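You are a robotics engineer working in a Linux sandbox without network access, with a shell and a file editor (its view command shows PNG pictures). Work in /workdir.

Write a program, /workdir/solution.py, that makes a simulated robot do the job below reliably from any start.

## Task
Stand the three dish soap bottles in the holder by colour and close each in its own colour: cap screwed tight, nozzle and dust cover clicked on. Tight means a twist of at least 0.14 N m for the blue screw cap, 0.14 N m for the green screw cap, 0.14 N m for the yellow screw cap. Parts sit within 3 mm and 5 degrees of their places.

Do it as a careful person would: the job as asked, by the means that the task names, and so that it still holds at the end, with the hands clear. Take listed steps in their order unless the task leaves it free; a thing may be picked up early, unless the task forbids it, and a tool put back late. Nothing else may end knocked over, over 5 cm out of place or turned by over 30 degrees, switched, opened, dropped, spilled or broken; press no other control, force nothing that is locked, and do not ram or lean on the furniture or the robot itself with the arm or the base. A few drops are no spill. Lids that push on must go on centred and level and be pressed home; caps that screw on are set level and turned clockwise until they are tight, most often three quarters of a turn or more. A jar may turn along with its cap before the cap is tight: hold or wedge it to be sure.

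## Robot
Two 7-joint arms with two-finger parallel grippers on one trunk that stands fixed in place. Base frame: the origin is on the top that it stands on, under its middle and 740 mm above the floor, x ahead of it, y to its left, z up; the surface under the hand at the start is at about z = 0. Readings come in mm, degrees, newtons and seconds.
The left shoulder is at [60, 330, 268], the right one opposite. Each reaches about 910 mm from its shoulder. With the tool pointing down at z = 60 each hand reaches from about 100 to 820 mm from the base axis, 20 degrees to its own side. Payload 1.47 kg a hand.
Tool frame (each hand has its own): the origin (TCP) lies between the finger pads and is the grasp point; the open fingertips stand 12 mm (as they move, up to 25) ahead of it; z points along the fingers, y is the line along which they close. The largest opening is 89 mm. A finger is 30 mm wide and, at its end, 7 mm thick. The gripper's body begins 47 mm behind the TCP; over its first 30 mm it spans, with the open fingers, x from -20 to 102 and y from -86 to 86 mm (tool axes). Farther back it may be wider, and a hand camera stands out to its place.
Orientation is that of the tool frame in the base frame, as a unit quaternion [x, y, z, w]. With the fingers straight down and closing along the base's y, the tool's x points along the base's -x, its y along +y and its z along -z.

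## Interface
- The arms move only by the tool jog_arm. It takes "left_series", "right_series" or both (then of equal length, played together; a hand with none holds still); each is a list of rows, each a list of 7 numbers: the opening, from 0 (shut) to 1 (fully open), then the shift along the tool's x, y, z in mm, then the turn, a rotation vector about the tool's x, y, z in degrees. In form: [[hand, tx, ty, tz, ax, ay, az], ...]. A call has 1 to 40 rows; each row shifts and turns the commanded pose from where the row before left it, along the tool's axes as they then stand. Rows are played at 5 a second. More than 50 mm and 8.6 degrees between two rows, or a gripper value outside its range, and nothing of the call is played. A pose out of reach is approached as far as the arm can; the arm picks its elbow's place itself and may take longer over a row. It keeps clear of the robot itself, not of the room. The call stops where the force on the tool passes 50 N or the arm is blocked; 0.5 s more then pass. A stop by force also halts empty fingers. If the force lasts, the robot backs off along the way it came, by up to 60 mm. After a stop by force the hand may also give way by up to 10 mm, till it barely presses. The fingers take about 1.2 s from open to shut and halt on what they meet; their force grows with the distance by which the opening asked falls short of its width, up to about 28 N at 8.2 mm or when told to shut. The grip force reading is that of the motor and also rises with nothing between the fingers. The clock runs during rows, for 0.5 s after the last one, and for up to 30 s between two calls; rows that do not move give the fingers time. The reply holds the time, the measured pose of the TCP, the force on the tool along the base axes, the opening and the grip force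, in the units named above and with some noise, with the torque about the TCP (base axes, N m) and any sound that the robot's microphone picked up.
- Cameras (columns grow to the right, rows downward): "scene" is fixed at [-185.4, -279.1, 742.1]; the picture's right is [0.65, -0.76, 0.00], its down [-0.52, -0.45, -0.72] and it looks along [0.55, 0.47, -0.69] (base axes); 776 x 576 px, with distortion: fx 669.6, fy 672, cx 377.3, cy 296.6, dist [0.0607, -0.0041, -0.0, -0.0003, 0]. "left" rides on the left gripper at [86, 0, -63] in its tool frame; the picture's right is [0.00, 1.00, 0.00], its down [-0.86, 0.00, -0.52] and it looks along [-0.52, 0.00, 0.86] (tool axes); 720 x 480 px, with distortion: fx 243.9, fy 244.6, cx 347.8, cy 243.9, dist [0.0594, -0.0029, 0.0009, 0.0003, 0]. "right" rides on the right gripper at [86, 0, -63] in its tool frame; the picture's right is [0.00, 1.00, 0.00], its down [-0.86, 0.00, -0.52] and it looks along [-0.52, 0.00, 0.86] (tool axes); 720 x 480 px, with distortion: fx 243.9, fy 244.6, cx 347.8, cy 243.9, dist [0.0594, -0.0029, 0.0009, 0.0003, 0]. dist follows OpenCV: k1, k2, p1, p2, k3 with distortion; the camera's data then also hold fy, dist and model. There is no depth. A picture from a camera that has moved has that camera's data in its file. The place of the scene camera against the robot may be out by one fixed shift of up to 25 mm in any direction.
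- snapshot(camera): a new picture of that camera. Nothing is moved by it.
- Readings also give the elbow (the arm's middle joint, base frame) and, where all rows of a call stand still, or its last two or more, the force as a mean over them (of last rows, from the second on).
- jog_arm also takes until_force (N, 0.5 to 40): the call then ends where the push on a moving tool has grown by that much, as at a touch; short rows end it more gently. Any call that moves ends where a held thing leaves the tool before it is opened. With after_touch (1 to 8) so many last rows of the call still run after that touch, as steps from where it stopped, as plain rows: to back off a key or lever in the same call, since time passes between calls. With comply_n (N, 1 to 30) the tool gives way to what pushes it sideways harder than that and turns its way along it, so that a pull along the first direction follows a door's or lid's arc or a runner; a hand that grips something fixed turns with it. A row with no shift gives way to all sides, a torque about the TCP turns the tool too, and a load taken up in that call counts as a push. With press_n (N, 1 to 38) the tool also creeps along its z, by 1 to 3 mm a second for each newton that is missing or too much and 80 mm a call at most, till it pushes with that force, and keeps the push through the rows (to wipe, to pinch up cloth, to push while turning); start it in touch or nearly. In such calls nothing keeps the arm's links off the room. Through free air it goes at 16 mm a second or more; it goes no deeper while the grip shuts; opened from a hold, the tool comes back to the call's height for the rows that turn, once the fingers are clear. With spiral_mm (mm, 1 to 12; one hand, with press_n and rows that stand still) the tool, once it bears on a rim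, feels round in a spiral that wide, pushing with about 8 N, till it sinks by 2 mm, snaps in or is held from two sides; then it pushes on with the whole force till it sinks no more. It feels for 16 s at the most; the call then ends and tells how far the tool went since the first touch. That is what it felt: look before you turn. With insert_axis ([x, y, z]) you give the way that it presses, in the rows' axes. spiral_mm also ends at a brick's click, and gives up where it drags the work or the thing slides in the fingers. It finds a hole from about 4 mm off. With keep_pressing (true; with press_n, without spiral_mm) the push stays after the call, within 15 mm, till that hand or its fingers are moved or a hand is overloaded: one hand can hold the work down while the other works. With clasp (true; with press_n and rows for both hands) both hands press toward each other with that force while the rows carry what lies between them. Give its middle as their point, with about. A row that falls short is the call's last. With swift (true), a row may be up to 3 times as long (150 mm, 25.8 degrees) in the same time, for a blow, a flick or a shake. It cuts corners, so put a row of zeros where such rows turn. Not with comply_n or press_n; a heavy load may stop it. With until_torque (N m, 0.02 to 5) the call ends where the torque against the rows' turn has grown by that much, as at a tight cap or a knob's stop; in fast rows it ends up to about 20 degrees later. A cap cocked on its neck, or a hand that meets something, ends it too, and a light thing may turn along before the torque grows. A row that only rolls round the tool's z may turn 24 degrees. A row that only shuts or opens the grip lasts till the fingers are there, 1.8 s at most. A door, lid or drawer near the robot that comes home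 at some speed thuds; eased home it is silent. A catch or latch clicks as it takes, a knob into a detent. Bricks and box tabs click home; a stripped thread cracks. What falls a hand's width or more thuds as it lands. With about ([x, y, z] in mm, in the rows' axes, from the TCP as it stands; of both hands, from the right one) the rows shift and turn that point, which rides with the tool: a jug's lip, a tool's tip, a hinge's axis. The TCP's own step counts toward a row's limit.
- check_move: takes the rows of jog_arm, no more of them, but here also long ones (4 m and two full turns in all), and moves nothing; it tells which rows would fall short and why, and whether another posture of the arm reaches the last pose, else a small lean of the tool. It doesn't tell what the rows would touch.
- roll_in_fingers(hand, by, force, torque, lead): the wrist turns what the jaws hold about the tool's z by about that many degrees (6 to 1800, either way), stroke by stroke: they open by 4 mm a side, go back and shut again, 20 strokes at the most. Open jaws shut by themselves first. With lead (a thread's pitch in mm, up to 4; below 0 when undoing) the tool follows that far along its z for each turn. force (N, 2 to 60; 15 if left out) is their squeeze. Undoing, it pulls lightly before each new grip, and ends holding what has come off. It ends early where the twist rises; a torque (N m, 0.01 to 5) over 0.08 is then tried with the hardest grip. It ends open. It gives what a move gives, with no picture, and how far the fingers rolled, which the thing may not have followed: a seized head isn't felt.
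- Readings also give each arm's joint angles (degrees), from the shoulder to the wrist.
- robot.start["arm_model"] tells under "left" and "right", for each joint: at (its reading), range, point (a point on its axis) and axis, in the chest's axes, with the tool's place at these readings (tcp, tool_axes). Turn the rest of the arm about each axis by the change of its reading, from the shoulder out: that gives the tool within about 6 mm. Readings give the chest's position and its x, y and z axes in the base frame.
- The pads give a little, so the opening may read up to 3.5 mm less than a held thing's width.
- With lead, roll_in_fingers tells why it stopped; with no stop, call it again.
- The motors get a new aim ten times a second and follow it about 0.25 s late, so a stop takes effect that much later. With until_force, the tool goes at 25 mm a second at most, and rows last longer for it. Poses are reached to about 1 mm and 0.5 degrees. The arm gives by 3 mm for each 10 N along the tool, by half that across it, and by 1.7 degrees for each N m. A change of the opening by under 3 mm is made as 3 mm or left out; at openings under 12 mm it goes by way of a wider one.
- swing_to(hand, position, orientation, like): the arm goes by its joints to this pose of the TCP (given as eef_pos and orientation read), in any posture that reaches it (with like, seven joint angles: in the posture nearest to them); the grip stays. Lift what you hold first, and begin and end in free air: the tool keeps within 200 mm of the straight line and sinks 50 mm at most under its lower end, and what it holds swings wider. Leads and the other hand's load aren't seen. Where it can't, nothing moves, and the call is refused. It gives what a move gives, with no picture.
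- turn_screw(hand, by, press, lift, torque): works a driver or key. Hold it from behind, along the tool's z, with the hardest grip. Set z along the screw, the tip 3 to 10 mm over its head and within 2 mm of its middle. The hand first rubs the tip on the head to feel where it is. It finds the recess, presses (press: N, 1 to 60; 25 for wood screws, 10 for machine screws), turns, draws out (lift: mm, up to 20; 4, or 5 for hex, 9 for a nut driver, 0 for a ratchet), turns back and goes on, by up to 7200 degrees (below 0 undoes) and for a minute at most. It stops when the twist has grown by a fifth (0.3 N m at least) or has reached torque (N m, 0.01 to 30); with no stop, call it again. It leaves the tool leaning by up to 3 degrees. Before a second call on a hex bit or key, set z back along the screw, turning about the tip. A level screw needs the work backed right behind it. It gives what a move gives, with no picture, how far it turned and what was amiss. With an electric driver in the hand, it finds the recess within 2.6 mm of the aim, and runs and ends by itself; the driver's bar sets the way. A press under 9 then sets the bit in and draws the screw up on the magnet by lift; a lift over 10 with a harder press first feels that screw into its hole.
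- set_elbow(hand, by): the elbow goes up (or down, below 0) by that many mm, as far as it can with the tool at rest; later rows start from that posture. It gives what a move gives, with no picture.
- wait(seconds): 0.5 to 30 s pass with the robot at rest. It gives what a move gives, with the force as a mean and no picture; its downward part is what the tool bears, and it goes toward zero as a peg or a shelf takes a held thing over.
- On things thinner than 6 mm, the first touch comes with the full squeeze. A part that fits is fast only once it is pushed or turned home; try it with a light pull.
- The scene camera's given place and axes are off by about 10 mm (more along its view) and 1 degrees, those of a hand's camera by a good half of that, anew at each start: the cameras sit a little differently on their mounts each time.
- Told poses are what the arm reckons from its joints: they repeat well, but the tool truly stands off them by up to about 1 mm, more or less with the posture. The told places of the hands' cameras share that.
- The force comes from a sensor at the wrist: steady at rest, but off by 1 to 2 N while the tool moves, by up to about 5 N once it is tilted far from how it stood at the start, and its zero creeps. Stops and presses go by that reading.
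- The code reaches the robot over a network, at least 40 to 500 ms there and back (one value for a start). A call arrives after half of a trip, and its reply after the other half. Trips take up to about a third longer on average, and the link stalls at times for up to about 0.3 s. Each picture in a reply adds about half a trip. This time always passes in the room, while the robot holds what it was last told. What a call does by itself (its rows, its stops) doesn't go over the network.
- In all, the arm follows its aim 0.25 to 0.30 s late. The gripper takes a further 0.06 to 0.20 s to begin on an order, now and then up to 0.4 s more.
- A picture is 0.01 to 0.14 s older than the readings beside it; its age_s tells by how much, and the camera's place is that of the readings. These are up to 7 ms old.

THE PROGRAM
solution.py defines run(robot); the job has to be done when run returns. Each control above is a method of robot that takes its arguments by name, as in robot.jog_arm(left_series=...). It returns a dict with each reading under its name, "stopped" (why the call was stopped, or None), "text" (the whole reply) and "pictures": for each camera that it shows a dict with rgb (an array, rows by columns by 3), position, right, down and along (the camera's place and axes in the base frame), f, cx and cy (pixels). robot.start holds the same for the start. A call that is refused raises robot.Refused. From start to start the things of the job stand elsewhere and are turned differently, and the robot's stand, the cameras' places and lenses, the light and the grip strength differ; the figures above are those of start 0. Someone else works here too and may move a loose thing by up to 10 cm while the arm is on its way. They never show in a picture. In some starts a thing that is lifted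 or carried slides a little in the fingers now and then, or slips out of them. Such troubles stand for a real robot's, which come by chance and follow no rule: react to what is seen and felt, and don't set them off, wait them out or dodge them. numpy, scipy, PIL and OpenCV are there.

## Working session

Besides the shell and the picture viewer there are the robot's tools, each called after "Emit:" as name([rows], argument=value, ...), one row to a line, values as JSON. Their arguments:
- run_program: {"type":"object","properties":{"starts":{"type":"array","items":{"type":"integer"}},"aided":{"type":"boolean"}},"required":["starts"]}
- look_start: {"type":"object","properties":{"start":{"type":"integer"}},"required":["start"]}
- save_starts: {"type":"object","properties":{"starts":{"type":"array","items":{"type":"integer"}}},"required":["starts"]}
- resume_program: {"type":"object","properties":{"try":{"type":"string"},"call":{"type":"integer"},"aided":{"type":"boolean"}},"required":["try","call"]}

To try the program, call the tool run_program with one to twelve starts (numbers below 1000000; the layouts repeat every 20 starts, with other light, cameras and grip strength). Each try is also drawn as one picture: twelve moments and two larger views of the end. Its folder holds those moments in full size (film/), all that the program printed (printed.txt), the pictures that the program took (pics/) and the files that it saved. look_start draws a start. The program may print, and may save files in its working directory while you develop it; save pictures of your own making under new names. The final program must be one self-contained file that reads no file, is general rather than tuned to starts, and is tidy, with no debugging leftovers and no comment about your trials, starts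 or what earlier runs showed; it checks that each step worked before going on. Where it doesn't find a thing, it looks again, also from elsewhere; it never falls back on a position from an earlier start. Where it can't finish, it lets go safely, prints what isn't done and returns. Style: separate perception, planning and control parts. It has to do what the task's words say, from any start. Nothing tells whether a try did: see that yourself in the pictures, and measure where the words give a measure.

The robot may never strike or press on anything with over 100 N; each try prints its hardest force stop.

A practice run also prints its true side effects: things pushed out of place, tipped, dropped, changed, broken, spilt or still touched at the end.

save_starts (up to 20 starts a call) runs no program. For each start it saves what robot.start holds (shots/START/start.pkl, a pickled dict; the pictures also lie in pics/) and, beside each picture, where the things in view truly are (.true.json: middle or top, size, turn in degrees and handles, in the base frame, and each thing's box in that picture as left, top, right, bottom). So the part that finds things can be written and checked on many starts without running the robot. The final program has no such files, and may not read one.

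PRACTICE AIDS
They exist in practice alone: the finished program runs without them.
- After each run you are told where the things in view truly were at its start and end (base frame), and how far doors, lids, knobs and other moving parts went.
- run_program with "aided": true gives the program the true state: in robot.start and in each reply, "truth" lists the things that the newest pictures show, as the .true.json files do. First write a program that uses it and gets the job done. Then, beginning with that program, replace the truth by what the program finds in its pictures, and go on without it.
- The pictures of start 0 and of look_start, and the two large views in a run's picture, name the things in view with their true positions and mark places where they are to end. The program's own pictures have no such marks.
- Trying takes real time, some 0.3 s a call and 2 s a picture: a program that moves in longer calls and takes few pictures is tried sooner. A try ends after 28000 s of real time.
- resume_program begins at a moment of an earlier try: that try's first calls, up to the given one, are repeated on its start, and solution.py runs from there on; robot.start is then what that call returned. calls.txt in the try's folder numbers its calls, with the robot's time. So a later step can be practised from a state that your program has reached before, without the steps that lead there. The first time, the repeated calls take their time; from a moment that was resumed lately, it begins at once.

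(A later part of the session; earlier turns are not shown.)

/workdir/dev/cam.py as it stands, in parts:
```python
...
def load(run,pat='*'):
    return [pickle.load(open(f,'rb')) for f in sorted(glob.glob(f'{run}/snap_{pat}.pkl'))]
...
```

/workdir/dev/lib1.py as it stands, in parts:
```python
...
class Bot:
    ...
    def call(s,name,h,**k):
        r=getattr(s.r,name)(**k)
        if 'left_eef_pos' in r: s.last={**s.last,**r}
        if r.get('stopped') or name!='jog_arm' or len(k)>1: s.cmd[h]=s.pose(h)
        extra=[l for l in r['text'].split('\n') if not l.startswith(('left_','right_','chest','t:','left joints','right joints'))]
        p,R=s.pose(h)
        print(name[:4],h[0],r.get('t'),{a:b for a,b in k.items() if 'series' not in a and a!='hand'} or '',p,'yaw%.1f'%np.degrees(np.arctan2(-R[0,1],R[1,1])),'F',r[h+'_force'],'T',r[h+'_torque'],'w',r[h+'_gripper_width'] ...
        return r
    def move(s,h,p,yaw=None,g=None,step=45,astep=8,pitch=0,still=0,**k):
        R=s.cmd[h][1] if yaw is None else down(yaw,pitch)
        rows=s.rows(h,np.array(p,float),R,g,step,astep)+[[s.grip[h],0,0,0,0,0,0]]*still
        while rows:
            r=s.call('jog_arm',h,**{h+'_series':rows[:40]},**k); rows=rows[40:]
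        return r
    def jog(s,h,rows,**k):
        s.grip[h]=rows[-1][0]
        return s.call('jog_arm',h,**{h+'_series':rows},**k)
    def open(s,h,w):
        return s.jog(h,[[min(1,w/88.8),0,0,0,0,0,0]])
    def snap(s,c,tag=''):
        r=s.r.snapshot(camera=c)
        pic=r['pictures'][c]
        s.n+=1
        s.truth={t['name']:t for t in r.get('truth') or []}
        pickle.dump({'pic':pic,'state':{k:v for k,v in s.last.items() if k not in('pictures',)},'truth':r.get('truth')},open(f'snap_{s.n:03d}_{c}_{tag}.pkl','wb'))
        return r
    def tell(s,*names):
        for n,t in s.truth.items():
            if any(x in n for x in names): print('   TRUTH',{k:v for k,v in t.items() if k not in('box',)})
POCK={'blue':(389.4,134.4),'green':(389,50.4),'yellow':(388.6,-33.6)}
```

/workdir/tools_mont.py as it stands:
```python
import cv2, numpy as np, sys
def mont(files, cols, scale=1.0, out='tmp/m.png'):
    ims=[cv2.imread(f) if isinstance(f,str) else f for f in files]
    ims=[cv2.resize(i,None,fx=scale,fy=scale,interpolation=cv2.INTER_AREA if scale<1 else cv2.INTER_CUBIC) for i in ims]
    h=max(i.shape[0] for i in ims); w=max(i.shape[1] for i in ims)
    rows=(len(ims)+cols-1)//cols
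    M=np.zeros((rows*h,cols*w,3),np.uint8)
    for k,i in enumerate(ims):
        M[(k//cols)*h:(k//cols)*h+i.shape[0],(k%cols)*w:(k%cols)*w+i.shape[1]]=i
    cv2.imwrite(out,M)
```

```bash
cd /workdir; cut -c1-260 runs/006*/printed.txt | head -70
```

```text
jog_ r 3.7  [ 260.5 -120.9  279.7] yaw-115.2 F [0.4, 0.0, -0.1] T [-0.01, 0.06, 0.01] w 62.0 0.1 q7 -32.1  
jog_ r 5.5  [ 260.4 -121.4  179.1] yaw-114.9 F [0.2, -0.1, 0.0] T [0.01, 0.02, 0.0] w 62.0 0.0 q7 -32.3  
jog_ r 7.5  [ 260.7 -121.7  108. ] yaw-115.0 F [-0.3, -0.1, -0.2] T [0.02, -0.05, 0.01] w 62.0 0.0 q7 -31.8  
jog_ r 9.7  [ 260.8 -121.7  108.1] yaw-115.0 F [-0.1, 0.1, 0.0] T [0.01, -0.03, 0.0] w 36.0 27.8 q7 -31.8  
jog_ r 11.6  [ 260.7 -121.6  279.4] yaw-115.0 F [0.0, -0.1, -1.6] T [0.01, -0.02, 0.0] w 36.0 28.0 q7 -32.3  
wait r 12.8 {'seconds': 0.5} [ 260.8 -121.3  279.6] yaw-115.0 F [0.0, 0.0, -2.4] T [0.0, 0.0, 0.0] w 36.0 27.9 q7 -32.3  
jog_ r 15.8  [389.1 134.7 280.8] yaw-90.3 F [0.1, -0.2, -2.3] T [0.02, 0.01, 0.0] w 36.0 27.4 q7 -27.3  
jog_ r 18.4  [389.4 134.9 154.9] yaw-90.3 F [0.1, -0.1, -2.3] T [0.01, 0.01, 0.0] w 36.0 28.2 q7 -24.6  
   TRUTH {'name': 'blue dish soap bottle', 'centre': [389.0, 135.0, 116.0], 'size': [56.0, 36.0, 138.0], 'yaw': -90.0, 'tilt': 0, 'foot_top_z': [47.0, 185.0]}
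jog_ r 21.9 {'until_force': 8} [389.8 135.4 116. ] yaw-90.3 F [0.0, -0.1, -2.0] T [0.01, 0.01, 0.0] w 36.0 27.6 q7 -23.4 stopped in row 5 (right hand): the force on the tool changed by as much as was asked; the commanded pose now lies on the row's line, as far
   TRUTH {'name': 'blue dish soap bottle', 'centre': [390.0, 136.0, 77.0], 'size': [56.0, 36.0, 138.0], 'yaw': -90.0, 'tilt': 0, 'foot_top_z': [8.0, 146.0]}
jog_ r 23.7  [389.4 134.5 116.1] yaw-90.3 F [0.1, 0.0, -0.1] T [0.0, 0.02, -0.01] w 55.6 0.0 q7 -23.4  
jog_ r 25.2  [389.6 134.5 190.3] yaw-90.3 F [0.0, -0.1, 0.0] T [0.02, 0.01, 0.0] w 55.6 0.0 q7 -25.8  
   TRUTH {'name': 'blue dish soap bottle', 'centre': [390.0, 136.0, 77.0], 'size': [56.0, 36.0, 138.0], 'yaw': -90.0, 'tilt': 0, 'foot_top_z': [8.0, 146.0]}
jog_ r 26.8  [390.2 133.3 279.8] yaw-90.3 F [0.1, -0.3, -0.5] T [0.04, 0.01, 0.0] w 55.6 0.1 q7 -27.6  
jog_ r 29.5  [ 350.3 -252.   328.2] yaw-59.9 F [0.0, 0.2, -0.2] T [-0.03, 0.01, 0.0] w 55.6 0.0 q7 -107.1  
t: 35.2
left_eef_pos: [380.5, 300.1, 319.7]
left_orientation: [-0.5, 0.866, 0.001, 0.002]
left_force: [-0.1, 0.2, 0.0]
left_torque: [-0.03, -0.02, 0.0]
left_gripper_width: 88.8
left_finger_force: 0.0
left_joint angles: [6.9, -30.9, -1.1, 130.4, -0.7, 80.4, -114.0]
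left_elbow: [-44.0, 343.8, 545.9]
right_eef_pos: [350.5, -251.4, 
jog_ l 37.6  [412.3 266.3 280.8] yaw54.9 F [-0.1, 0.0, 0.3] T [-0.01, -0.02, 0.0] w 62.0 0.1 q7 -115.4  
jog_ l 39.4  [411.5 266.1 180.4] yaw55.0 F [-0.1, -0.1, 0.1] T [0.02, -0.02, 0.01] w 62.0 0.1 q7 -115.0  
jog_ l 41.4  [411.5 266.1 108.7] yaw55.0 F [-0.2, 0.1, -0.1] T [-0.03, -0.02, 0.0] w 62.0 0.1 q7 -115.0  
jog_ l 44.0  [411.4 266.1 108.6] yaw55.0 F [-0.2, 0.0, 0.3] T [-0.02, -0.02, 0.0] w 36.0 27.4 q7 -115.0  
jog_ l 46.1  [411.7 266.4 280. ] yaw55.0 F [-0.2, 0.1, -2.1] T [-0.02, -0.03, 0.01] w 36.0 27.1 q7 -114.7  
wait l 47.4 {'seconds': 0.5} [411.9 266.4 280.2] yaw55.0 F [-0.3, 0.0, -2.2] T [-0.01, -0.04, 0.0] w 36.0 27.0 q7 -114.7  
jog_ l 49.3  [389.1  50.8 281. ] yaw89.6 F [-0.3, -0.1, -1.9] T [0.0, -0.04, 0.0] w 36.0 27.0 q7 -53.1  
jog_ l 51.1  [389.   50.4 155.9] yaw89.6 F [-0.3, 0.0, -2.2] T [-0.01, -0.05, 0.01] w 36.0 27.7 q7 -51.2  
   TRUTH {'name': 'green dish soap bottle', 'centre': [390.0, 51.0, 116.0], 'size': [56.0, 36.0, 138.0], 'yaw': 90.0, 'tilt': 0, 'foot_top_z': [47.0, 185.0]}
jog_ l 54.6 {'until_force': 8} [389.1  49.8 116.7] yaw89.6 F [-0.4, -0.3, -1.8] T [-0.05, 0.0, 0.02] w 36.0 27.2 q7 -49.3 stopped in row 5 (left hand): the force on the tool changed by as much as was asked; the commanded pose now lies on the row's line, as far
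   TRUTH {'name': 'green dish soap bottle', 'centre': [390.0, 51.0, 77.0], 'size': [56.0, 36.0, 138.0], 'yaw': 90.0, 'tilt': 0, 'foot_top_z': [8.0, 146.0]}
jog_ l 56.4  [389.3  49.9 116.8] yaw89.6 F [-0.2, 0.1, 0.1] T [-0.02, -0.03, 0.01] w 55.6 0.0 q7 -49.4  
jog_ l 58.0  [389.1  49.9 189.6] yaw89.6 F [-0.1, -0.1, 0.0] T [0.02, -0.01, 0.01] w 55.6 0.0 q7 -52.2  
   TRUTH {'name': 'green dish soap bottle', 'centre': [390.0, 51.0, 77.0], 'size': [56.0, 36.0, 138.0], 'yaw': 90.0, 'tilt': 0, 'foot_top_z': [8.0, 146.0]}
jog_ l 59.6  [388.6  50.8 279.5] yaw89.7 F [-0.2, 0.1, -0.1] T [-0.01, -0.03, 0.0] w 55.6 0.1 q7 -53.3  
jog_ l 62.7  [381.6 372.4 280.3] yaw136.9 F [-0.2, -0.2, 0.0] T [0.02, -0.04, 0.01] w 62.4 0.1 q7 -49.1  
jog_ l 64.5  [381.9 372.6 180.9] yaw137.0 F [-0.2, -0.1, 0.0] T [0.0, -0.04, 0.01] w 62.4 0.0 q7 -49.0  
jog_ l 66.6  [381.9 372.  108.5] yaw137.0 F [-0.1, 0.1, 0.0] T [-0.02, -0.02, 0.01] w 62.4 0.1 q7 -49.1  
jog_ l 68.8  [382.  372.  108.6] yaw137.0 F [0.1, 0.3, 0.3] T [-0.03, -0.04, 0.01] w 36.0 28.0 q7 -49.1  
jog_ l 71.5  [381.8 372.7 280.4] yaw137.0 F [-0.3, 0.0, -2.2] T [-0.03, -0.05, 0.0] w 36.0 27.7 q7 -49.6  
wait l 72.8 {'seconds': 0.5} [381.7 372.7 280.4] yaw137.0 F [-0.3, 0.0, -2.2] T [-0.01, -0.05, -0.01] w 36.0 28.0 q7 -49.6  
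jog_ l 75.7  [388.7 -33.6 280.6] yaw89.7 F [-0.2, 0.0, -2.2] T [-0.02, -0.02, 0.0] w 36.0 27.8 q7 -41.4  
jog_ l 77.5  [388.7 -32.8 155.1] yaw89.8 F [-0.2, 0.1, -2.2] T [-0.02, -0.04, 0.01] w 36.0 27.8 q7 -38.1  
   TRUTH {'name': 'yellow dish soap bottle', 'centre': [390.0, -32.0, 116.0], 'size': [56.0, 36.0, 138.0], 'yaw': -90.0, 'tilt': 0, 'foot_top_z': [47.0, 185.0]}
jog_ l 81.0 {'until_force': 8} [389.2 -34.3 116.6] yaw89.7 F [-0.1, -0.9, -1.5] T [-0.07, -0.05, 0.01] w 36.0 28.0 q7 -36.5 stopped in row 5 (left hand): the force on the tool changed by as much as was asked; the commanded pose now lies on the row's line, as f
   TRUTH {'name': 'yellow dish soap bottle', 'centre': [390.0, -34.0, 77.0], 'size': [56.0, 36.0, 138.0], 'yaw': -90.0, 'tilt': 0, 'foot_top_z': [8.0, 146.0]}
jog_ l 82.7  [389.3 -32.6 116.6] yaw89.7 F [-0.3, 0.1, 0.0] T [-0.02, -0.05, 0.01] w 55.6 0.1 q7 -36.7  
jog_ l 84.3  [389.1 -33.7 189.9] yaw89.7 F [-0.2, -0.1, 0.2] T [0.01, -0.03, 0.0] w 55.6 0.1 q7 -39.7  
   TRUTH {'name': 'yellow dish soap bottle', 'centre': [390.0, -35.0, 77.0], 'size': [56.0, 36.0, 138.0], 'yaw': -90.0, 'tilt': 0, 'foot_top_z': [8.0, 146.0]}
jog_ l 85.8  [388.9 -34.3 279.8] yaw89.7 F [0.0, 0.4, 0.0] T [-0.05, 0.0, 0.01] w 55.6 0.1 q7 -41.5  
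jog_ l 88.4  [309.3 326.2 281.4] yaw90.0 F [-0.2, 0.1, 0.2] T [0.0, -0.04, 0.0] w 52.4 0.1 q7 -84.7  
jog_ l 90.6  [309.5 327.4  72.4] yaw90.0 F [-0.2, 0.0, 0.0] T [0.0, -0.04, 0.0] w 52.4 0.0 q7 -84.4  
jog_ l 92.3  [310.8 327.3  30.9] yaw90.0 F [-0.1, -0.1, 0.3] T [0.0, -0.02, 0.0] w 52.4 0.1 q7 -84.4  
jog_ l 94.3  [310.8 327.3  30.9] yaw90.0 F [-0.1, -0.1, 0.3] T [0.0, -0.01, 0.0] w 30.8 27.4 q7 -84.4  
   TRUTH {'name': 'blue screw cap', 'centre': [311.0, 326.0, 18.0], 'size': [31.0, 31.0, 36.0], 'yaw': -68.0, 'tilt': 0, 'foot_top_z': [0.0, 36.0]}
jog_ l 96.5  [309.3 326.  231.5] yaw90.0 F [-0.5, 0.1, -0.3] T [-0.03, -0.06, -0.01] w 30.8 28.1 q7 -84.8  
jog_ l 99.0  [389.4 135.3 230.9] yaw90.0 F [-0.2, 0.0, 0.0] T [0.0, -0.03, 0.0] w 30.8 27.8 q7 -62.5  
jog_ l 101.2  [389.  134.3 190.8] yaw90.0 F [-0.2, -0.2, 0.1] T [-0.01, -0.03, -0.01] w 30.8 27.9 q7 -62.0  
   TRUTH {'name': 'blue dish soap bottle', 'centre': [390.0, 136.0, 77.0], 'size': [56.0, 36.0, 138.0], 'yaw': -90.0, 'tilt': 0, 'foot_top_z': [8.0, 146.0]}
   TRUTH {'name': 'blue screw cap', 'centre': [390.0, 133.0, 178.0], 'size': [31.0, 31.0, 36.0], 'yaw': -68.0, 'tilt': 0, 'foot_top_z': [160.0, 196.0]}
jog_ l 103.7 {'until_force': 3} [389.5 135.3 165.4] yaw90.0 F [-0.2, 0.5, 0.8] T [0.01, -0.09, 0.02] w 30.8 28.2 q7 -61.6 stopped in row 7 (left hand): the force on the tool changed by as much as was asked; the commanded pose now lies on the row's line, as far
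   TRUTH {'name': 'blue dish soap bottle', 'centre': [390.0, 134.0, 77.0], 'size': [56.0, 36.0, 138.0], 'yaw': -91.0, 'tilt': 0, 'foot_top_z': [8.0, 146.0]}
   TRUTH {'name': 'blue screw cap', 'centre': [390.0, 134.0, 153.0], 'size': [31.0, 31.0, 36.0], 'yaw': -68.0, 'tilt': 0, 'foot_top_z': [135.0, 171.0]}
```

```bash
cd /workdir; tail -3 runs/006*/calls.txt; sed -i 's/r\[.stopped.\] or ..,extra or ..)/[e[:400] for e in extra] or "")/' dev/lib1.py; sed -i "s/print('   TRUTH',{k:v for k,v in t.items() if k not in('box',)})/print('   TRUTH',n,t['centre'],t['yaw'],t['tilt'],t['foot_top_z'])/" dev/lib1.py; cat dev/lib1.py > solution.py; cat >> solution.py <<'E'
def run(robot):
    b=Bot(robot); h='left'
    for i in range(4):
        r=b.call('roll_in_fingers',h,hand=h,by=360,force=25,torque=0.2,lead=3)
        b.snap(h,'roll'); b.tell('blue screw','blue dish')
E
```

```text
71 101.5 s snapshot
72 103.7 s jog_arm
73 104.0 s snapshot
```

Emit:
resume_program(try="006_start0", call=73, aided=true)

```text
start 0: the program ran to its end; ended at 190 s after 8 calls; force stops 0; side effects: none; picture: runs/007_start0/film.png
truly, at the start (base frame, mm): blue dish soap bottle middle [261.0, -121.0, 69.0], turned -115.0 degrees; green dish soap bottle middle [413.0, 267.0, 69.0], turned 55.0 degrees; yellow dish soap bottle middle [382.0, 373.0, 69.0], turned -43.0 degrees; blue screw cap middle [311.0, 326.0, 18.0], turned -68.0 degrees; blue nozzle middle [165.0, -101.0, 9.0], turned 86.0 degrees; blue dust cover middle [155.0, 150.0, 13.0], turned -84.0 degrees; green screw cap middle [431.0, -169.0, 18.0], turned -109.0 degrees; green nozzle middle [90.0, 109.0, 9.0], turned 19.0 degrees; green dust cover middle [226.0, 80.0, 13.0], turned 13.0 degrees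; yellow screw cap middle [313.0, 198.0, 18.0], turned -101.0 degrees; yellow nozzle middle [289.0, -46.0, 9.0], turned -115.0 degrees; yellow dust cover middle [253.0, 180.0, 13.0], turned -158.0 degrees; pump barrel middle [410.0, -285.0, 42.0], turned -90.0 degrees; ball cage middle [320.0, -285.0, 9.0], turned -90.0 degrees; leaflet middle [617.0, 144.0, 133.0], turned -86.0 degrees; gasket middle [387.0, -375.0, 19.0], turned -90.0 degrees
truly, at the end (base frame, mm): blue dish soap bottle middle [390.0, 134.0, 77.0], turned -89.0 degrees; green dish soap bottle middle [390.0, 51.0, 77.0], turned 90.0 degrees; yellow dish soap bottle middle [390.0, -35.0, 77.0], turned -90.0 degrees; blue screw cap middle [390.0, 134.0, 148.0], turned 114.0 degrees; blue nozzle middle [165.0, -101.0, 9.0], turned 86.0 degrees; blue dust cover middle [155.0, 150.0, 13.0], turned -84.0 degrees; green screw cap middle [431.0, -169.0, 18.0], turned -109.0 degrees; green nozzle middle [90.0, 109.0, 9.0], turned 19.0 degrees; green dust cover middle [226.0, 80.0, 13.0], turned 13.0 degrees; yellow screw cap middle [313.0, 198.0, 18.0], turned -101.0 degrees; yellow nozzle middle [289.0, -46.0, 9.0], turned -115.0 degrees; yellow dust cover middle [253.0, 180.0, 13.0], turned -158.0 degrees; leaflet middle [617.0, 144.0, 133.0], turned -86.0 degrees; pump barrel middle [410.0, -285.0, 42.0], turned -90.0 degrees; ball cage middle [320.0, -285.0, 9.0], turned -90.0 degrees; valve ball middle [325.0, -375.0, 19.0], turned -90.0 degrees
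roll l 134.2 {'by': 360, 'force': 25, 'torque': 0.2, 'lead': 3} [389.8 135.3 162.7] yaw89.7 F [-0.2, 0.0, 0.1] T [-0.01, -0.04, 0.01] w 46.0 0.0 q7 -61.4 ['fingers rolled: 360.0', 'strokes: 4']
   TRUTH blue dish soap bottle [390.0, 135.0, 77.0] -93.0 0 [8.0, 146.0]
   TRUTH blue screw cap [390.0, 135.0, 150.0] -69.0 0 [132.0, 168.0]
roll l 162.1 {'by': 360, 'force': 25, 'torque': 0.2, 'lead': 3} [388.7 134.8 160.8] yaw142.7 F [-0.2, 0.1, -0.2] T [-0.01, -0.04, 0.01] w 46.0 0.0 q7 -9.2 ['fingers rolled: 183.0', 'strokes: 4', 'stopped: the twist at the wrist rose to the torque asked for']
   TRUTH blue dish soap bottle [390.0, 135.0, 77.0] -90.0 0 [8.0, 146.0]
   TRUTH blue screw cap [390.0, 135.0, 148.0] 120.0 0 [130.0, 166.0]
roll l 176.1 {'by': 360, 'force': 25, 'torque': 0.2, 'lead': 3} [388.9 135.  160.6] yaw124.0 F [-0.2, 0.2, 0.0] T [-0.04, -0.03, 0.0] w 46.8 0.0 q7 -27.8 ['fingers rolled: 10.0', 'strokes: 2', 'stopped: the twist at the wrist rose to the torque asked for']
   TRUTH blue dish soap bottle [390.0, 135.0, 77.0] -90.0 0 [8.0, 146.0]
   TRUTH blue screw cap [390.0, 135.0, 148.0] 112.0 0 [130.0, 166.0]
roll l 189.9 {'by': 360, 'force': 25, 'torque': 0.2, 'lead': 3} [388.8 135.1 160.4] yaw112.4 F [-0.3, 0.1, 0.0] T [-0.02, -0.06, 0.0] w 46.0 0.1 q7 -39.5 ['fingers rolled: 7.0', 'strokes: 2', 'stopped: the twist at the wrist rose to the torque asked for']
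   TRUTH blue dish soap bottle [390.0, 134.0, 77.0] -89.0 0 [8.0, 146.0]
   TRUTH blue screw cap [390.0, 134.0, 148.0] 114.0 0 [130.0, 166.0]
```

```bash
cd /workdir; tail -3 runs/007*/calls.txt; cat dev/lib1.py > solution.py; cat >> solution.py <<'E'
def run(robot):
    b=Bot(robot); h='left'
    p=b.cmd[h][0].copy(); p[2]=230; b.move(h,p); b.move(h,[300,330,300],90)
    h='right'; x,y=165,-101
    b.move(h,[x,y,250],-90,g=0.45); b.move(h,[x,y,70],still=2); b.snap(h,'nozpre')
    b.move(h,[x,y,28.5],still=2); b.snap(h,'nozat'); b.open(h,0); b.snap(h,'nozgrip'); b.tell('blue noz')
    b.move(h,[x,y,230]); X,Y=390,134.5
    b.move(h,[X,Y,230],-90); b.move(h,[X,Y,205],still=2); b.snap(h,'nozover'); b.tell('blue noz','blue screw')
    import io,contextlib
    for dx,dy in [(0,0),(1,0),(2,0),(3,0),(-1,0),(-2,0),(-3,0),(0,1),(0,2),(0,3),(0,-1),(0,-2),(0,-3)]:
        with contextlib.redirect_stdout(io.StringIO()):
            b.move(h,[X+dx,Y+dy,200],still=1)
            r=b.move(h,[X+dx,Y+dy,170],step=2,until_force=2.5)
            b.snap(h,'noztouch')
        print(dx,dy,r['right_eef_pos'],r['right_force'],b.truth['blue nozzle']['centre'],b.truth['blue nozzle']['tilt'],b.truth['blue screw cap']['centre'],[k for k in r if 'sound' in k])
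        with contextlib.redirect_stdout(io.StringIO()):
            p=b.cmd[h][0].copy(); p[2]=200; b.move(h,p)
E
```

```text
79 176.4 s snapshot
80 189.9 s roll_in_fingers
81 190.2 s snapshot
```

Emit:
resume_program(try="007_start0", call=81, aided=true)

```text
start 0: the program ran to its end; ended at 267 s after 65 calls; force stops 0; side effects: pp blue nozzle is still touched; picture: runs/008_start0/film.png
truly, at the start (base frame, mm): blue dish soap bottle middle [261.0, -121.0, 69.0], turned -115.0 degrees; green dish soap bottle middle [413.0, 267.0, 69.0], turned 55.0 degrees; yellow dish soap bottle middle [382.0, 373.0, 69.0], turned -43.0 degrees; blue screw cap middle [311.0, 326.0, 18.0], turned -68.0 degrees; blue nozzle middle [165.0, -101.0, 9.0], turned 86.0 degrees; blue dust cover middle [155.0, 150.0, 13.0], turned -84.0 degrees; green screw cap middle [431.0, -169.0, 18.0], turned -109.0 degrees; green nozzle middle [90.0, 109.0, 9.0], turned 19.0 degrees; green dust cover middle [226.0, 80.0, 13.0], turned 13.0 degrees; yellow screw cap middle [313.0, 198.0, 18.0], turned -101.0 degrees; yellow nozzle middle [289.0, -46.0, 9.0], turned -115.0 degrees; yellow dust cover middle [253.0, 180.0, 13.0], turned -158.0 degrees; pump barrel middle [410.0, -285.0, 42.0], turned -90.0 degrees; ball cage middle [320.0, -285.0, 9.0], turned -90.0 degrees; leaflet middle [617.0, 144.0, 133.0], turned -86.0 degrees; gasket middle [387.0, -375.0, 19.0], turned -90.0 degrees
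truly, at the end (base frame, mm): blue dish soap bottle middle [390.0, 135.0, 77.0], turned -90.0 degrees; green dish soap bottle middle [390.0, 51.0, 77.0], turned 90.0 degrees; yellow dish soap bottle middle [390.0, -35.0, 77.0], turned -90.0 degrees; blue screw cap middle [390.0, 135.0, 148.0], turned 113.0 degrees; blue nozzle middle [390.0, 131.0, 181.0], turned 86.0 degrees; blue dust cover middle [155.0, 150.0, 13.0], turned -84.0 degrees; green nozzle middle [90.0, 109.0, 9.0], turned 19.0 degrees; green dust cover middle [226.0, 80.0, 13.0], turned 13.0 degrees; yellow screw cap middle [313.0, 198.0, 18.0], turned -101.0 degrees; yellow nozzle middle [289.0, -46.0, 9.0], turned -115.0 degrees; yellow dust cover middle [253.0, 180.0, 13.0], turned -158.0 degrees; leaflet middle [617.0, 144.0, 133.0], turned -86.0 degrees; pump barrel middle [410.0, -285.0, 42.0], turned -90.0 degrees
jog_ l 191.5  [389.  135.3 229.7] yaw112.4 F [-0.1, 0.2, 0.3] T [-0.02, -0.04, 0.0] w 46.0 0.1 q7 -40.1 
jog_ l 193.5  [299.4 329.5 300.4] yaw89.8 F [-0.2, 0.2, 0.1] T [-0.02, -0.05, 0.01] w 46.0 0.0 q7 -80.6 
jog_ r 195.5  [ 164.  -101.1  248.9] yaw-90.3 F [0.0, -0.1, -0.2] T [0.01, 0.02, 0.0] w 40.4 0.1 q7 -54.8 
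jog_ r 197.5  [ 165.5 -100.7   70.1] yaw-90.2 F [-0.3, 0.0, -0.1] T [-0.01, -0.05, 0.0] w 40.4 0.0 q7 -58.5 
jog_ r 199.8  [ 165.1 -100.2   28.7] yaw-90.2 F [-0.1, -0.1, 0.1] T [0.01, -0.03, -0.01] w 40.4 0.1 q7 -48.7 
jog_ r 201.7  [ 165.2 -100.2   28.7] yaw-90.2 F [0.0, 0.0, 0.0] T [0.0, -0.02, -0.01] w 17.2 28.1 q7 -48.7 
   TRUTH blue nozzle [165.0, -101.0, 9.0] 86.0 0 [0.0, 17.0]
jog_ r 203.9  [ 164.9 -101.5  230.5] yaw-90.2 F [-0.2, -0.1, -0.1] T [0.03, -0.04, -0.01] w 17.2 28.3 q7 -48.2 
jog_ r 206.3  [390.  134.6 230.4] yaw-90.2 F [-0.4, 0.0, -0.1] T [0.03, -0.06, -0.01] w 17.2 28.2 q7 -24.3 
jog_ r 207.7  [390.  134.2 205.1] yaw-90.2 F [-0.2, -0.2, 0.0] T [0.02, -0.04, -0.01] w 17.2 27.7 q7 -23.7 
   TRUTH blue screw cap [390.0, 134.0, 148.0] 114.0 0 [130.0, 166.0]
   TRUTH blue nozzle [390.0, 133.0, 185.0] 86.0 0 [177.0, 194.0]
0 0 [390.1, 135.0, 191.4] [-0.1, 0.3, 0.3] [390.0, 134.0, 171.0] 0 [390.0, 134.0, 148.0] []
1 0 [390.7, 133.7, 191.0] [-0.1, 0.2, 0.4] [391.0, 133.0, 171.0] 0 [391.0, 133.0, 148.0] []
2 0 [391.8, 135.4, 191.1] [-0.2, 0.1, 0.5] [392.0, 134.0, 171.0] 0 [392.0, 135.0, 148.0] []
3 0 [393.5, 134.0, 194.6] [-0.1, -0.2, 0.2] [393.0, 133.0, 175.0] 0 [390.0, 135.0, 148.0] []
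-1 0 [389.5, 134.4, 191.2] [0.2, 0.2, 0.5] [389.0, 134.0, 171.0] 0 [390.0, 134.0, 148.0] []
-2 0 [387.8, 134.4, 194.2] [0.2, 0.0, -0.1] [388.0, 133.0, 174.0] 0 [390.0, 134.0, 148.0] []
-3 0 [386.9, 134.7, 194.5] [-0.2, -0.3, 0.4] [387.0, 134.0, 175.0] 0 [390.0, 135.0, 148.0] []
0 1 [389.9, 135.2, 190.9] [-0.1, 0.0, 0.3] [390.0, 134.0, 171.0] 0 [390.0, 134.0, 148.0] []
0 2 [390.0, 136.2, 191.0] [0.0, -0.5, 0.2] [390.0, 135.0, 171.0] 0 [390.0, 135.0, 148.0] []
0 3 [389.7, 138.2, 194.5] [0.1, -0.2, 0.9] [390.0, 137.0, 175.0] 0 [390.0, 135.0, 148.0] []
0 -1 [390.6, 132.8, 194.6] [0.0, 0.0, 0.2] [391.0, 132.0, 175.0] 0 [390.0, 135.0, 148.0] []
0 -2 [389.9, 132.8, 194.4] [0.0, -0.1, 0.4] [390.0, 132.0, 175.0] 0 [390.0, 135.0, 148.0] []
0 -3 [389.7, 131.4, 194.5] [-0.1, -0.2, 0.6] [390.0, 131.0, 175.0] 0 [390.0, 135.0, 148.0] []
```

```bash
cd /workdir; cat dev/lib1.py > solution.py; cat >> solution.py <<'E'
def run(robot):
    import io,contextlib
    b=Bot(robot); h='right'; X,Y=390,135.3
    b.move(h,[X,Y,200],still=1)
    r=b.move(h,[X,Y,170],step=2,until_force=2.5)
    for f in [8,14,20,25]:
        p=b.cmd[h][0].copy(); p[2]=172
        b.move(h,p,step=2,until_force=f); b.snap(h,'push'); b.tell('blue noz')
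    b.open(h,40); b.move(h,[X,Y,215],still=2); b.snap(h,'nozdone'); b.tell('blue noz')
    b.move(h,[X,Y,260]); b.move(h,[330,-250,320],-60)
    h='left'; x,y=155,150
    b.move(h,[x,y,250],90,g=0.55); b.move(h,[x,y,70],still=2); b.snap(h,'covpre')
    b.move(h,[x,y,32],still=2); b.snap(h,'covat'); b.open(h,0); b.snap(h,'covgrip'); b.tell('blue dust')
    b.move(h,[x,y,230]); X,Y=390,134.5
    b.move(h,[X,Y,230],90); b.move(h,[X,Y,210],still=2); b.snap(h,'covover'); b.tell('blue dust','blue screw')
    for dx,dy in [(0,0),(2,0),(3,0),(4,0),(-2,0),(-3,0),(-4,0),(0,2),(0,3),(0,4),(0,-2),(0,-3),(0,-4)]:
        with contextlib.redirect_stdout(io.StringIO()):
            b.move(h,[X+dx,Y+dy,205],still=1)
            r=b.move(h,[X+dx,Y+dy,170],step=2,until_force=2.5)
            b.snap(h,'covtouch')
        print(dx,dy,r[h+'_eef_pos'],b.truth['blue dust cover']['centre'],b.truth['blue dust cover']['tilt'],b.truth['blue screw cap']['centre'],[k for k in r if 'sound' in k] or '')
        with contextlib.redirect_stdout(io.StringIO()):
            p=b.cmd[h][0].copy(); p[2]=205; b.move(h,p)
E
tail -1 runs/008*/calls.txt
```

```text
146 266.8 s jog_arm
```

Emit:
resume_program(try="008_start0", call=146, aided=true)

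```text
start 0: the program ran to its end; ended at 366 s after 78 calls; force stops 0; side effects: pp blue cover is still touched; picture: runs/009_start0/film.png
truly, at the start (base frame, mm): blue dish soap bottle middle [261.0, -121.0, 69.0], turned -115.0 degrees; green dish soap bottle middle [413.0, 267.0, 69.0], turned 55.0 degrees; yellow dish soap bottle middle [382.0, 373.0, 69.0], turned -43.0 degrees; blue screw cap middle [311.0, 326.0, 18.0], turned -68.0 degrees; blue nozzle middle [165.0, -101.0, 9.0], turned 86.0 degrees; blue dust cover middle [155.0, 150.0, 13.0], turned -84.0 degrees; green screw cap middle [431.0, -169.0, 18.0], turned -109.0 degrees; green nozzle middle [90.0, 109.0, 9.0], turned 19.0 degrees; green dust cover middle [226.0, 80.0, 13.0], turned 13.0 degrees; yellow screw cap middle [313.0, 198.0, 18.0], turned -101.0 degrees; yellow nozzle middle [289.0, -46.0, 9.0], turned -115.0 degrees; yellow dust cover middle [253.0, 180.0, 13.0], turned -158.0 degrees; pump barrel middle [410.0, -285.0, 42.0], turned -90.0 degrees; ball cage middle [320.0, -285.0, 9.0], turned -90.0 degrees; leaflet middle [617.0, 144.0, 133.0], turned -86.0 degrees; gasket middle [387.0, -375.0, 19.0], turned -90.0 degrees
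truly, at the end (base frame, mm): blue dish soap bottle middle [390.0, 135.0, 77.0], turned -90.0 degrees; green dish soap bottle middle [390.0, 51.0, 77.0], turned 90.0 degrees; yellow dish soap bottle middle [390.0, -35.0, 77.0], turned -90.0 degrees; blue screw cap middle [390.0, 135.0, 148.0], turned 113.0 degrees; blue nozzle middle [390.0, 135.0, 161.0], turned 85.0 degrees; blue dust cover middle [391.0, 132.0, 186.0], turned -84.0 degrees; green screw cap middle [431.0, -169.0, 18.0], turned -109.0 degrees; green nozzle middle [90.0, 109.0, 9.0], turned 19.0 degrees; green dust cover middle [226.0, 80.0, 13.0], turned 13.0 degrees; yellow screw cap middle [313.0, 198.0, 18.0], turned -101.0 degrees; yellow nozzle middle [289.0, -46.0, 9.0], turned -115.0 degrees; yellow dust cover middle [253.0, 180.0, 13.0], turned -158.0 degrees; leaflet middle [617.0, 144.0, 133.0], turned -86.0 degrees; pump barrel middle [410.0, -285.0, 42.0], turned -90.0 degrees; ball cage middle [320.0, -285.0, 9.0], turned -90.0 degrees; valve ball middle [325.0, -375.0, 19.0], turned -90.0 degrees
 [-0.05, 0.07, 0.01] w 16.8 27.9 q7 -23.0 
   TRUTH blue nozzle [391.0, 138.0, 161.0] 85.0 2 [152.0, 170.0]
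jog_ r 282.1  [391.1 139.1 178. ] yaw-90.2 F [-0.2, 0.1, -0.1] T [-0.01, -0.02, -0.02] w 39.6 0.1 q7 -23.1 
jog_ r 283.4  [389.  132.2 201.4] yaw-90.2 F [-0.2, 0.2, -0.1] T [-0.01, -0.03, -0.01] w 39.6 0.2 q7 -24.3 
   TRUTH blue nozzle [389.0, 134.0, 161.0] 85.0 1 [152.0, 169.0]
jog_ r 284.8  [389.4 132.7 246. ] yaw-90.3 F [-0.5, 0.1, 0.1] T [-0.03, -0.08, -0.02] w 39.6 0.0 q7 -25.4 
jog_ r 287.4  [ 329.8 -252.1  311.6] yaw-59.8 F [-0.2, -0.2, 0.0] T [0.03, -0.03, -0.02] w 39.6 0.1 q7 -109.7 
jog_ l 289.5  [155.4 150.1 250.2] yaw90.2 F [-0.1, 0.4, 0.0] T [-0.05, -0.03, 0.01] w 49.2 0.0 q7 -52.2 
jog_ l 291.9  [155.8 150.   69.9] yaw90.2 F [-0.2, 0.2, 0.1] T [-0.02, -0.05, 0.02] w 49.2 0.1 q7 -42.4 
jog_ l 295.0  [155.4 149.1  32. ] yaw90.2 F [-0.3, 0.1, 0.1] T [-0.01, -0.06, 0.01] w 49.2 0.1 q7 14.6 
jog_ l 297.0  [155.8 149.5  31.7] yaw90.2 F [-0.2, 0.2, 0.0] T [-0.02, -0.06, 0.01] w 25.2 27.7 q7 14.3 
   TRUTH blue dust cover [156.0, 151.0, 13.0] -84.0 0 [0.0, 25.0]
jog_ l 299.2  [155.7 149.9 229.9] yaw90.2 F [0.0, 0.0, 0.1] T [-0.01, -0.03, 0.0] w 25.2 28.0 q7 9.2 
jog_ l 301.3  [390.7 134.5 230.2] yaw90.2 F [-0.1, 0.3, 0.0] T [-0.03, -0.04, 0.01] w 25.2 27.7 q7 -15.8 
jog_ l 302.7  [390.5 134.9 210.5] yaw90.2 F [-0.3, 0.2, 0.0] T [-0.02, -0.06, 0.01] w 25.2 27.7 q7 -15.5 
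   TRUTH blue screw cap [389.0, 134.0, 148.0] 113.0 0 [130.0, 166.0]
   TRUTH blue dust cover [391.0, 136.0, 191.0] -84.0 0 [179.0, 204.0]
0 0 [390.6, 134.8, 183.8] [391.0, 136.0, 165.0] 0 [389.0, 134.0, 148.0] 
2 0 [392.4, 133.8, 200.5] [393.0, 135.0, 181.0] 0 [389.0, 134.0, 148.0] 
3 0 [393.1, 134.7, 200.8] [393.0, 136.0, 181.0] 0 [389.0, 134.0, 148.0] 
4 0 [394.3, 134.5, 200.9] [395.0, 136.0, 181.0] 0 [389.0, 134.0, 148.0] 
-2 0 [387.7, 134.7, 183.8] [388.0, 136.0, 165.0] 0 [389.0, 134.0, 148.0] 
-3 0 [386.6, 134.3, 200.9] [387.0, 135.0, 182.0] 0 [389.0, 134.0, 148.0] 
-4 0 [386.4, 134.9, 200.7] [387.0, 136.0, 182.0] 0 [389.0, 134.0, 148.0] 
0 2 [389.7, 136.0, 200.5] [390.0, 137.0, 181.0] 0 [389.0, 134.0, 148.0] 
0 3 [390.0, 137.2, 200.7] [390.0, 138.0, 181.0] 0 [390.0, 134.0, 148.0] 
0 4 [390.1, 139.0, 200.7] [390.0, 140.0, 181.0] 0 [389.0, 134.0, 148.0] 
0 -2 [389.9, 132.6, 181.7] [390.0, 134.0, 162.0] 0 [390.0, 134.0, 148.0] 
0 -3 [389.7, 131.2, 182.0] [390.0, 132.0, 163.0] 0 [390.0, 133.0, 148.0] 
0 -4 [390.7, 130.6, 200.8] [391.0, 132.0, 182.0] 0 [390.0, 135.0, 148.0]
```

```bash
cd /workdir; head -16 runs/009*/printed.txt | sed 's/the commanded pose now lies on the row.s line, as far along as the tool got//'
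```

```text
jog_ r 268.0  [389.6 135.7 199.9] yaw-90.2 F [0.0, -0.2, -0.2] T [0.04, -0.01, -0.01] w 17.2 28.0 q7 -23.8 
jog_ r 270.2 {'until_force': 2.5} [390.1 135.9 191.2] yaw-90.2 F [-0.3, -0.1, 0.2] T [-0.02, -0.04, -0.01] w 17.2 27.6 q7 -23.6 ["stopped in row 7 (right hand): the force on the tool changed by as much as was asked; "]
jog_ r 272.4 {'until_force': 8} [390.1 136.3 185.3] yaw-90.2 F [-0.2, 0.0, -1.2] T [-0.02, -0.04, -0.01] w 17.2 27.8 q7 -23.3 ["stopped in row 8 (right hand): the force on the tool changed by as much as was asked; "]
   TRUTH blue nozzle [390.0, 135.0, 165.0] 86.0 0 [157.0, 174.0]
jog_ r 275.2 {'until_force': 14} [390.1 136.1 183.2] yaw-90.2 F [0.0, 0.2, -2.3] T [-0.02, 0.0, -0.01] w 17.2 28.1 q7 -23.4 ['heard: snap', "stopped in row 7 (right hand): the force on the tool changed by as much as was asked; "]
   TRUTH blue nozzle [390.0, 135.0, 164.0] 85.0 1 [155.0, 172.0]
jog_ r 277.5 {'until_force': 20} [390.5 137.1 180.7] yaw-90.2 F [-1.3, -1.9, 11.1] T [-0.03, 0.02, -0.01] w 17.2 28.0 q7 -23.2 
   TRUTH blue nozzle [391.0, 136.0, 161.0] 85.0 1 [152.0, 170.0]
jog_ r 279.7 {'until_force': 25} [391.  139.  177.8] yaw-90.2 F [-1.9, -2.8, 18.0] T [-0.05, 0.07, 0.01] w 16.8 27.9 q7 -23.0 
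   TRUTH blue nozzle [391.0, 138.0, 161.0] 85.0 2 [152.0, 170.0]
jog_ r 282.1  [391.1 139.1 178. ] yaw-90.2 F [-0.2, 0.1, -0.1] T [-0.01, -0.02, -0.02] w 39.6 0.1 q7 -23.1 
jog_ r 283.4  [389.  132.2 201.4] yaw-90.2 F [-0.2, 0.2, -0.1] T [-0.01, -0.03, -0.01] w 39.6 0.2 q7 -24.3 
   TRUTH blue nozzle [389.0, 134.0, 161.0] 85.0 1 [152.0, 169.0]
jog_ r 284.8  [389.4 132.7 246. ] yaw-90.3 F [-0.5, 0.1, 0.1] T [-0.03, -0.08, -0.02] w 39.6 0.0 q7 -25.4 
jog_ r 287.4  [ 329.8 -252.1  311.6] yaw-59.8 F [-0.2, -0.2, 0.0] T [0.03, -0.03, -0.02] w 39.6 0.1 q7 -109.7 
jog_ l 289.5  [155.4 150.1 250.2] yaw90.2 F [-0.1, 0.4, 0.0] T [-0.05, -0.03, 0.01] w 49.2 0.0 q7 -52.2 
```

```bash
cd /workdir; sed -i 's/\[e\[:400\] for e in extra\]/[e.split("; the commanded pose now lies")[0][:400] for e in extra]/' dev/lib1.py; sed -i "s/if r.get('stopped') or name!='jog_arm' or len(k)>1: s.cmd/if r.get('stopped') or name!='jog_arm' or 'press_n' in k: s.cmd/" dev/lib1.py; cat dev/lib1.py > solution.py; cat >> solution.py <<'E'
def run(robot):
    b=Bot(robot); h='left'; X,Y=389,133.3
    b.move(h,[X,Y,205],still=1)
    r=b.move(h,[X,Y,170],step=2,until_force=2.5); b.snap(h,'push'); b.tell('blue dust')
    for f in [6,12,18]:
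        b.jog(h,[[0,0,0,0,0,0,0]]*6,press_n=f); b.snap(h,'push'); b.tell('blue dust')
    b.jog(h,[[0,0,0,0,0,0,0]]*8,press_n=25); b.snap(h,'push'); b.tell('blue dust')
    b.move(h,b.cmd[h][0]-[0,0,-2],still=2)
    b.move(h,b.cmd[h][0]-[0,0,-8],step=1,until_force=4); b.snap(h,'pull'); b.tell('blue dust','blue dish')
    b.open(h,45); b.move(h,[X,Y,215],still=2); b.snap(h,'covdone'); b.tell('blue dust')
    b.snap('scene')
E
tail -1 runs/009*/calls.txt; python3 - <<'E'
import sys,glob; sys.path.insert(0,'dev')
from cam import *
from tools_mont import mont
ims=[]
for run,pat in [('006','*right_bluepre'),('006','*right_bluegrip'),('006','*left_greenover'),('006','*capgrip'),('006','*capover'),('007','001*'),('008','*nozgrip'),('008','*nozover'),('009','*nozdone'),('009','*covgrip'),('009','*covover'),('009','*left_covtouch')]:
    s=load(f'runs/{run}_start0',pat)[0]; ims.append(s['pic']['rgb'][190:450,220:480,::-1])
mont(ims,4,1.6,'tmp/m0.png')
E
```

```text
224 365.5 s jog_arm
```

Emit:
resume_program(try="009_start0", call=224, aided=true)

```text
start 0: the program ran to its end; ended at 389 s after 18 calls; force stops 0; side effects: none; picture: runs/010_start0/film.png
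truly, at the start (base frame, mm): blue dish soap bottle middle [261.0, -121.0, 69.0], turned -115.0 degrees; green dish soap bottle middle [413.0, 267.0, 69.0], turned 55.0 degrees; yellow dish soap bottle middle [382.0, 373.0, 69.0], turned -43.0 degrees; blue screw cap middle [311.0, 326.0, 18.0], turned -68.0 degrees; blue nozzle middle [165.0, -101.0, 9.0], turned 86.0 degrees; blue dust cover middle [155.0, 150.0, 13.0], turned -84.0 degrees; green screw cap middle [431.0, -169.0, 18.0], turned -109.0 degrees; green nozzle middle [90.0, 109.0, 9.0], turned 19.0 degrees; green dust cover middle [226.0, 80.0, 13.0], turned 13.0 degrees; yellow screw cap middle [313.0, 198.0, 18.0], turned -101.0 degrees; yellow nozzle middle [289.0, -46.0, 9.0], turned -115.0 degrees; yellow dust cover middle [253.0, 180.0, 13.0], turned -158.0 degrees; pump barrel middle [410.0, -285.0, 42.0], turned -90.0 degrees; ball cage middle [320.0, -285.0, 9.0], turned -90.0 degrees; leaflet middle [617.0, 144.0, 133.0], turned -86.0 degrees; gasket middle [387.0, -375.0, 19.0], turned -90.0 degrees
truly, at the end (base frame, mm): blue dish soap bottle middle [390.0, 134.0, 77.0], turned -90.0 degrees; green dish soap bottle middle [390.0, 51.0, 77.0], turned 90.0 degrees; yellow dish soap bottle middle [390.0, -35.0, 77.0], turned -90.0 degrees; blue screw cap middle [390.0, 134.0, 148.0], turned 113.0 degrees; blue dust cover middle [390.0, 134.0, 161.0], turned -77.0 degrees; green screw cap middle [431.0, -169.0, 18.0], turned -109.0 degrees; green nozzle middle [90.0, 109.0, 9.0], turned 19.0 degrees; green dust cover middle [226.0, 80.0, 13.0], turned 13.0 degrees; yellow screw cap middle [313.0, 198.0, 18.0], turned -101.0 degrees; yellow nozzle middle [289.0, -46.0, 9.0], turned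 -115.0 degrees; yellow dust cover middle [253.0, 180.0, 13.0], turned -158.0 degrees; leaflet middle [617.0, 144.0, 133.0], turned -86.0 degrees; pump barrel middle [410.0, -285.0, 42.0], turned -90.0 degrees; ball cage middle [320.0, -285.0, 9.0], turned -90.0 degrees; valve ball middle [325.0, -375.0, 19.0], turned -90.0 degrees; gasket middle [387.0, -375.0, 19.0], turned -90.0 degrees
jog_ l 366.8  [388.5 133.3 205. ] yaw90.1 F [-0.1, 0.0, -0.1] T [0.02, -0.04, -0.01] w 25.2 27.8 q7 -17.9 
jog_ l 370.3 {'until_force': 2.5} [389.1 133.3 181.5] yaw90.1 F [-0.2, 0.4, 0.6] T [0.0, -0.08, 0.0] w 25.2 28.1 q7 -17.5 ['stopped in row 14 (left hand): the force on the tool changed by as much as was asked']
   TRUTH blue dust cover [389.0, 135.0, 162.0] -84.0 0 [150.0, 175.0]
jog_ l 372.7 {'press_n': 6} [389.7 132.9 181.5] yaw90.1 F [-1.0, 1.4, 6.2] T [0.05, -0.03, 0.01] w 25.2 28.0 q7 -17.5 
   TRUTH blue dust cover [390.0, 134.0, 162.0] -84.0 0 [150.0, 175.0]
jog_ l 375.1 {'press_n': 12} [390.1 132.9 181.4] yaw90.2 F [-1.5, 2.2, 12.1] T [0.07, -0.01, 0.01] w 25.2 28.2 q7 -17.6 
   TRUTH blue dust cover [390.0, 134.0, 162.0] -84.0 0 [150.0, 175.0]
jog_ l 377.5 {'press_n': 18} [390.3 131.9 179.5] yaw90.2 F [-2.1, 2.8, 16.6] T [0.05, 0.04, -0.02] w 25.2 27.5 q7 -17.6 ['heard: snap']
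   TRUTH blue dust cover [391.0, 133.0, 161.0] -82.0 1 [149.0, 174.0]
jog_ l 380.2 {'press_n': 25} [390.8 131.5 174. ] yaw90.2 F [-3.6, 4.0, 24.9] T [0.19, 0.16, -0.01] w 24.8 28.2 q7 -17.5 
   TRUTH blue dust cover [391.0, 134.0, 161.0] -77.0 0 [149.0, 174.0]
jog_ l 382.0  [390.6 131.9 173.9] yaw90.2 F [-3.0, 2.7, 21.2] T [0.1, 0.11, -0.01] w 24.8 27.8 q7 -17.7 
jog_ l 384.4 {'until_force': 4} [389.8 132.3 174. ] yaw90.2 F [-0.2, -0.9, 4.2] T [-0.09, -0.09, -0.01] w 24.8 27.8 q7 -17.7 
   TRUTH blue dish soap bottle [390.0, 134.0, 77.0] -90.0 0 [8.0, 146.0]
   TRUTH blue dust cover [390.0, 134.0, 161.0] -77.0 0 [149.0, 174.0]
jog_ l 386.8  [389.9 132.3 174. ] yaw90.2 F [-0.2, 0.1, 0.1] T [0.01, -0.04, 0.0] w 45.2 0.1 q7 -17.8 
jog_ l 388.2  [387.1 135.  202.7] yaw90.1 F [-0.3, 0.1, -0.1] T [-0.01, -0.07, 0.01] w 45.2 0.1 q7 -19.0 
   TRUTH blue dust cover [390.0, 134.0, 161.0] -77.0 0 [149.0, 174.0]
```

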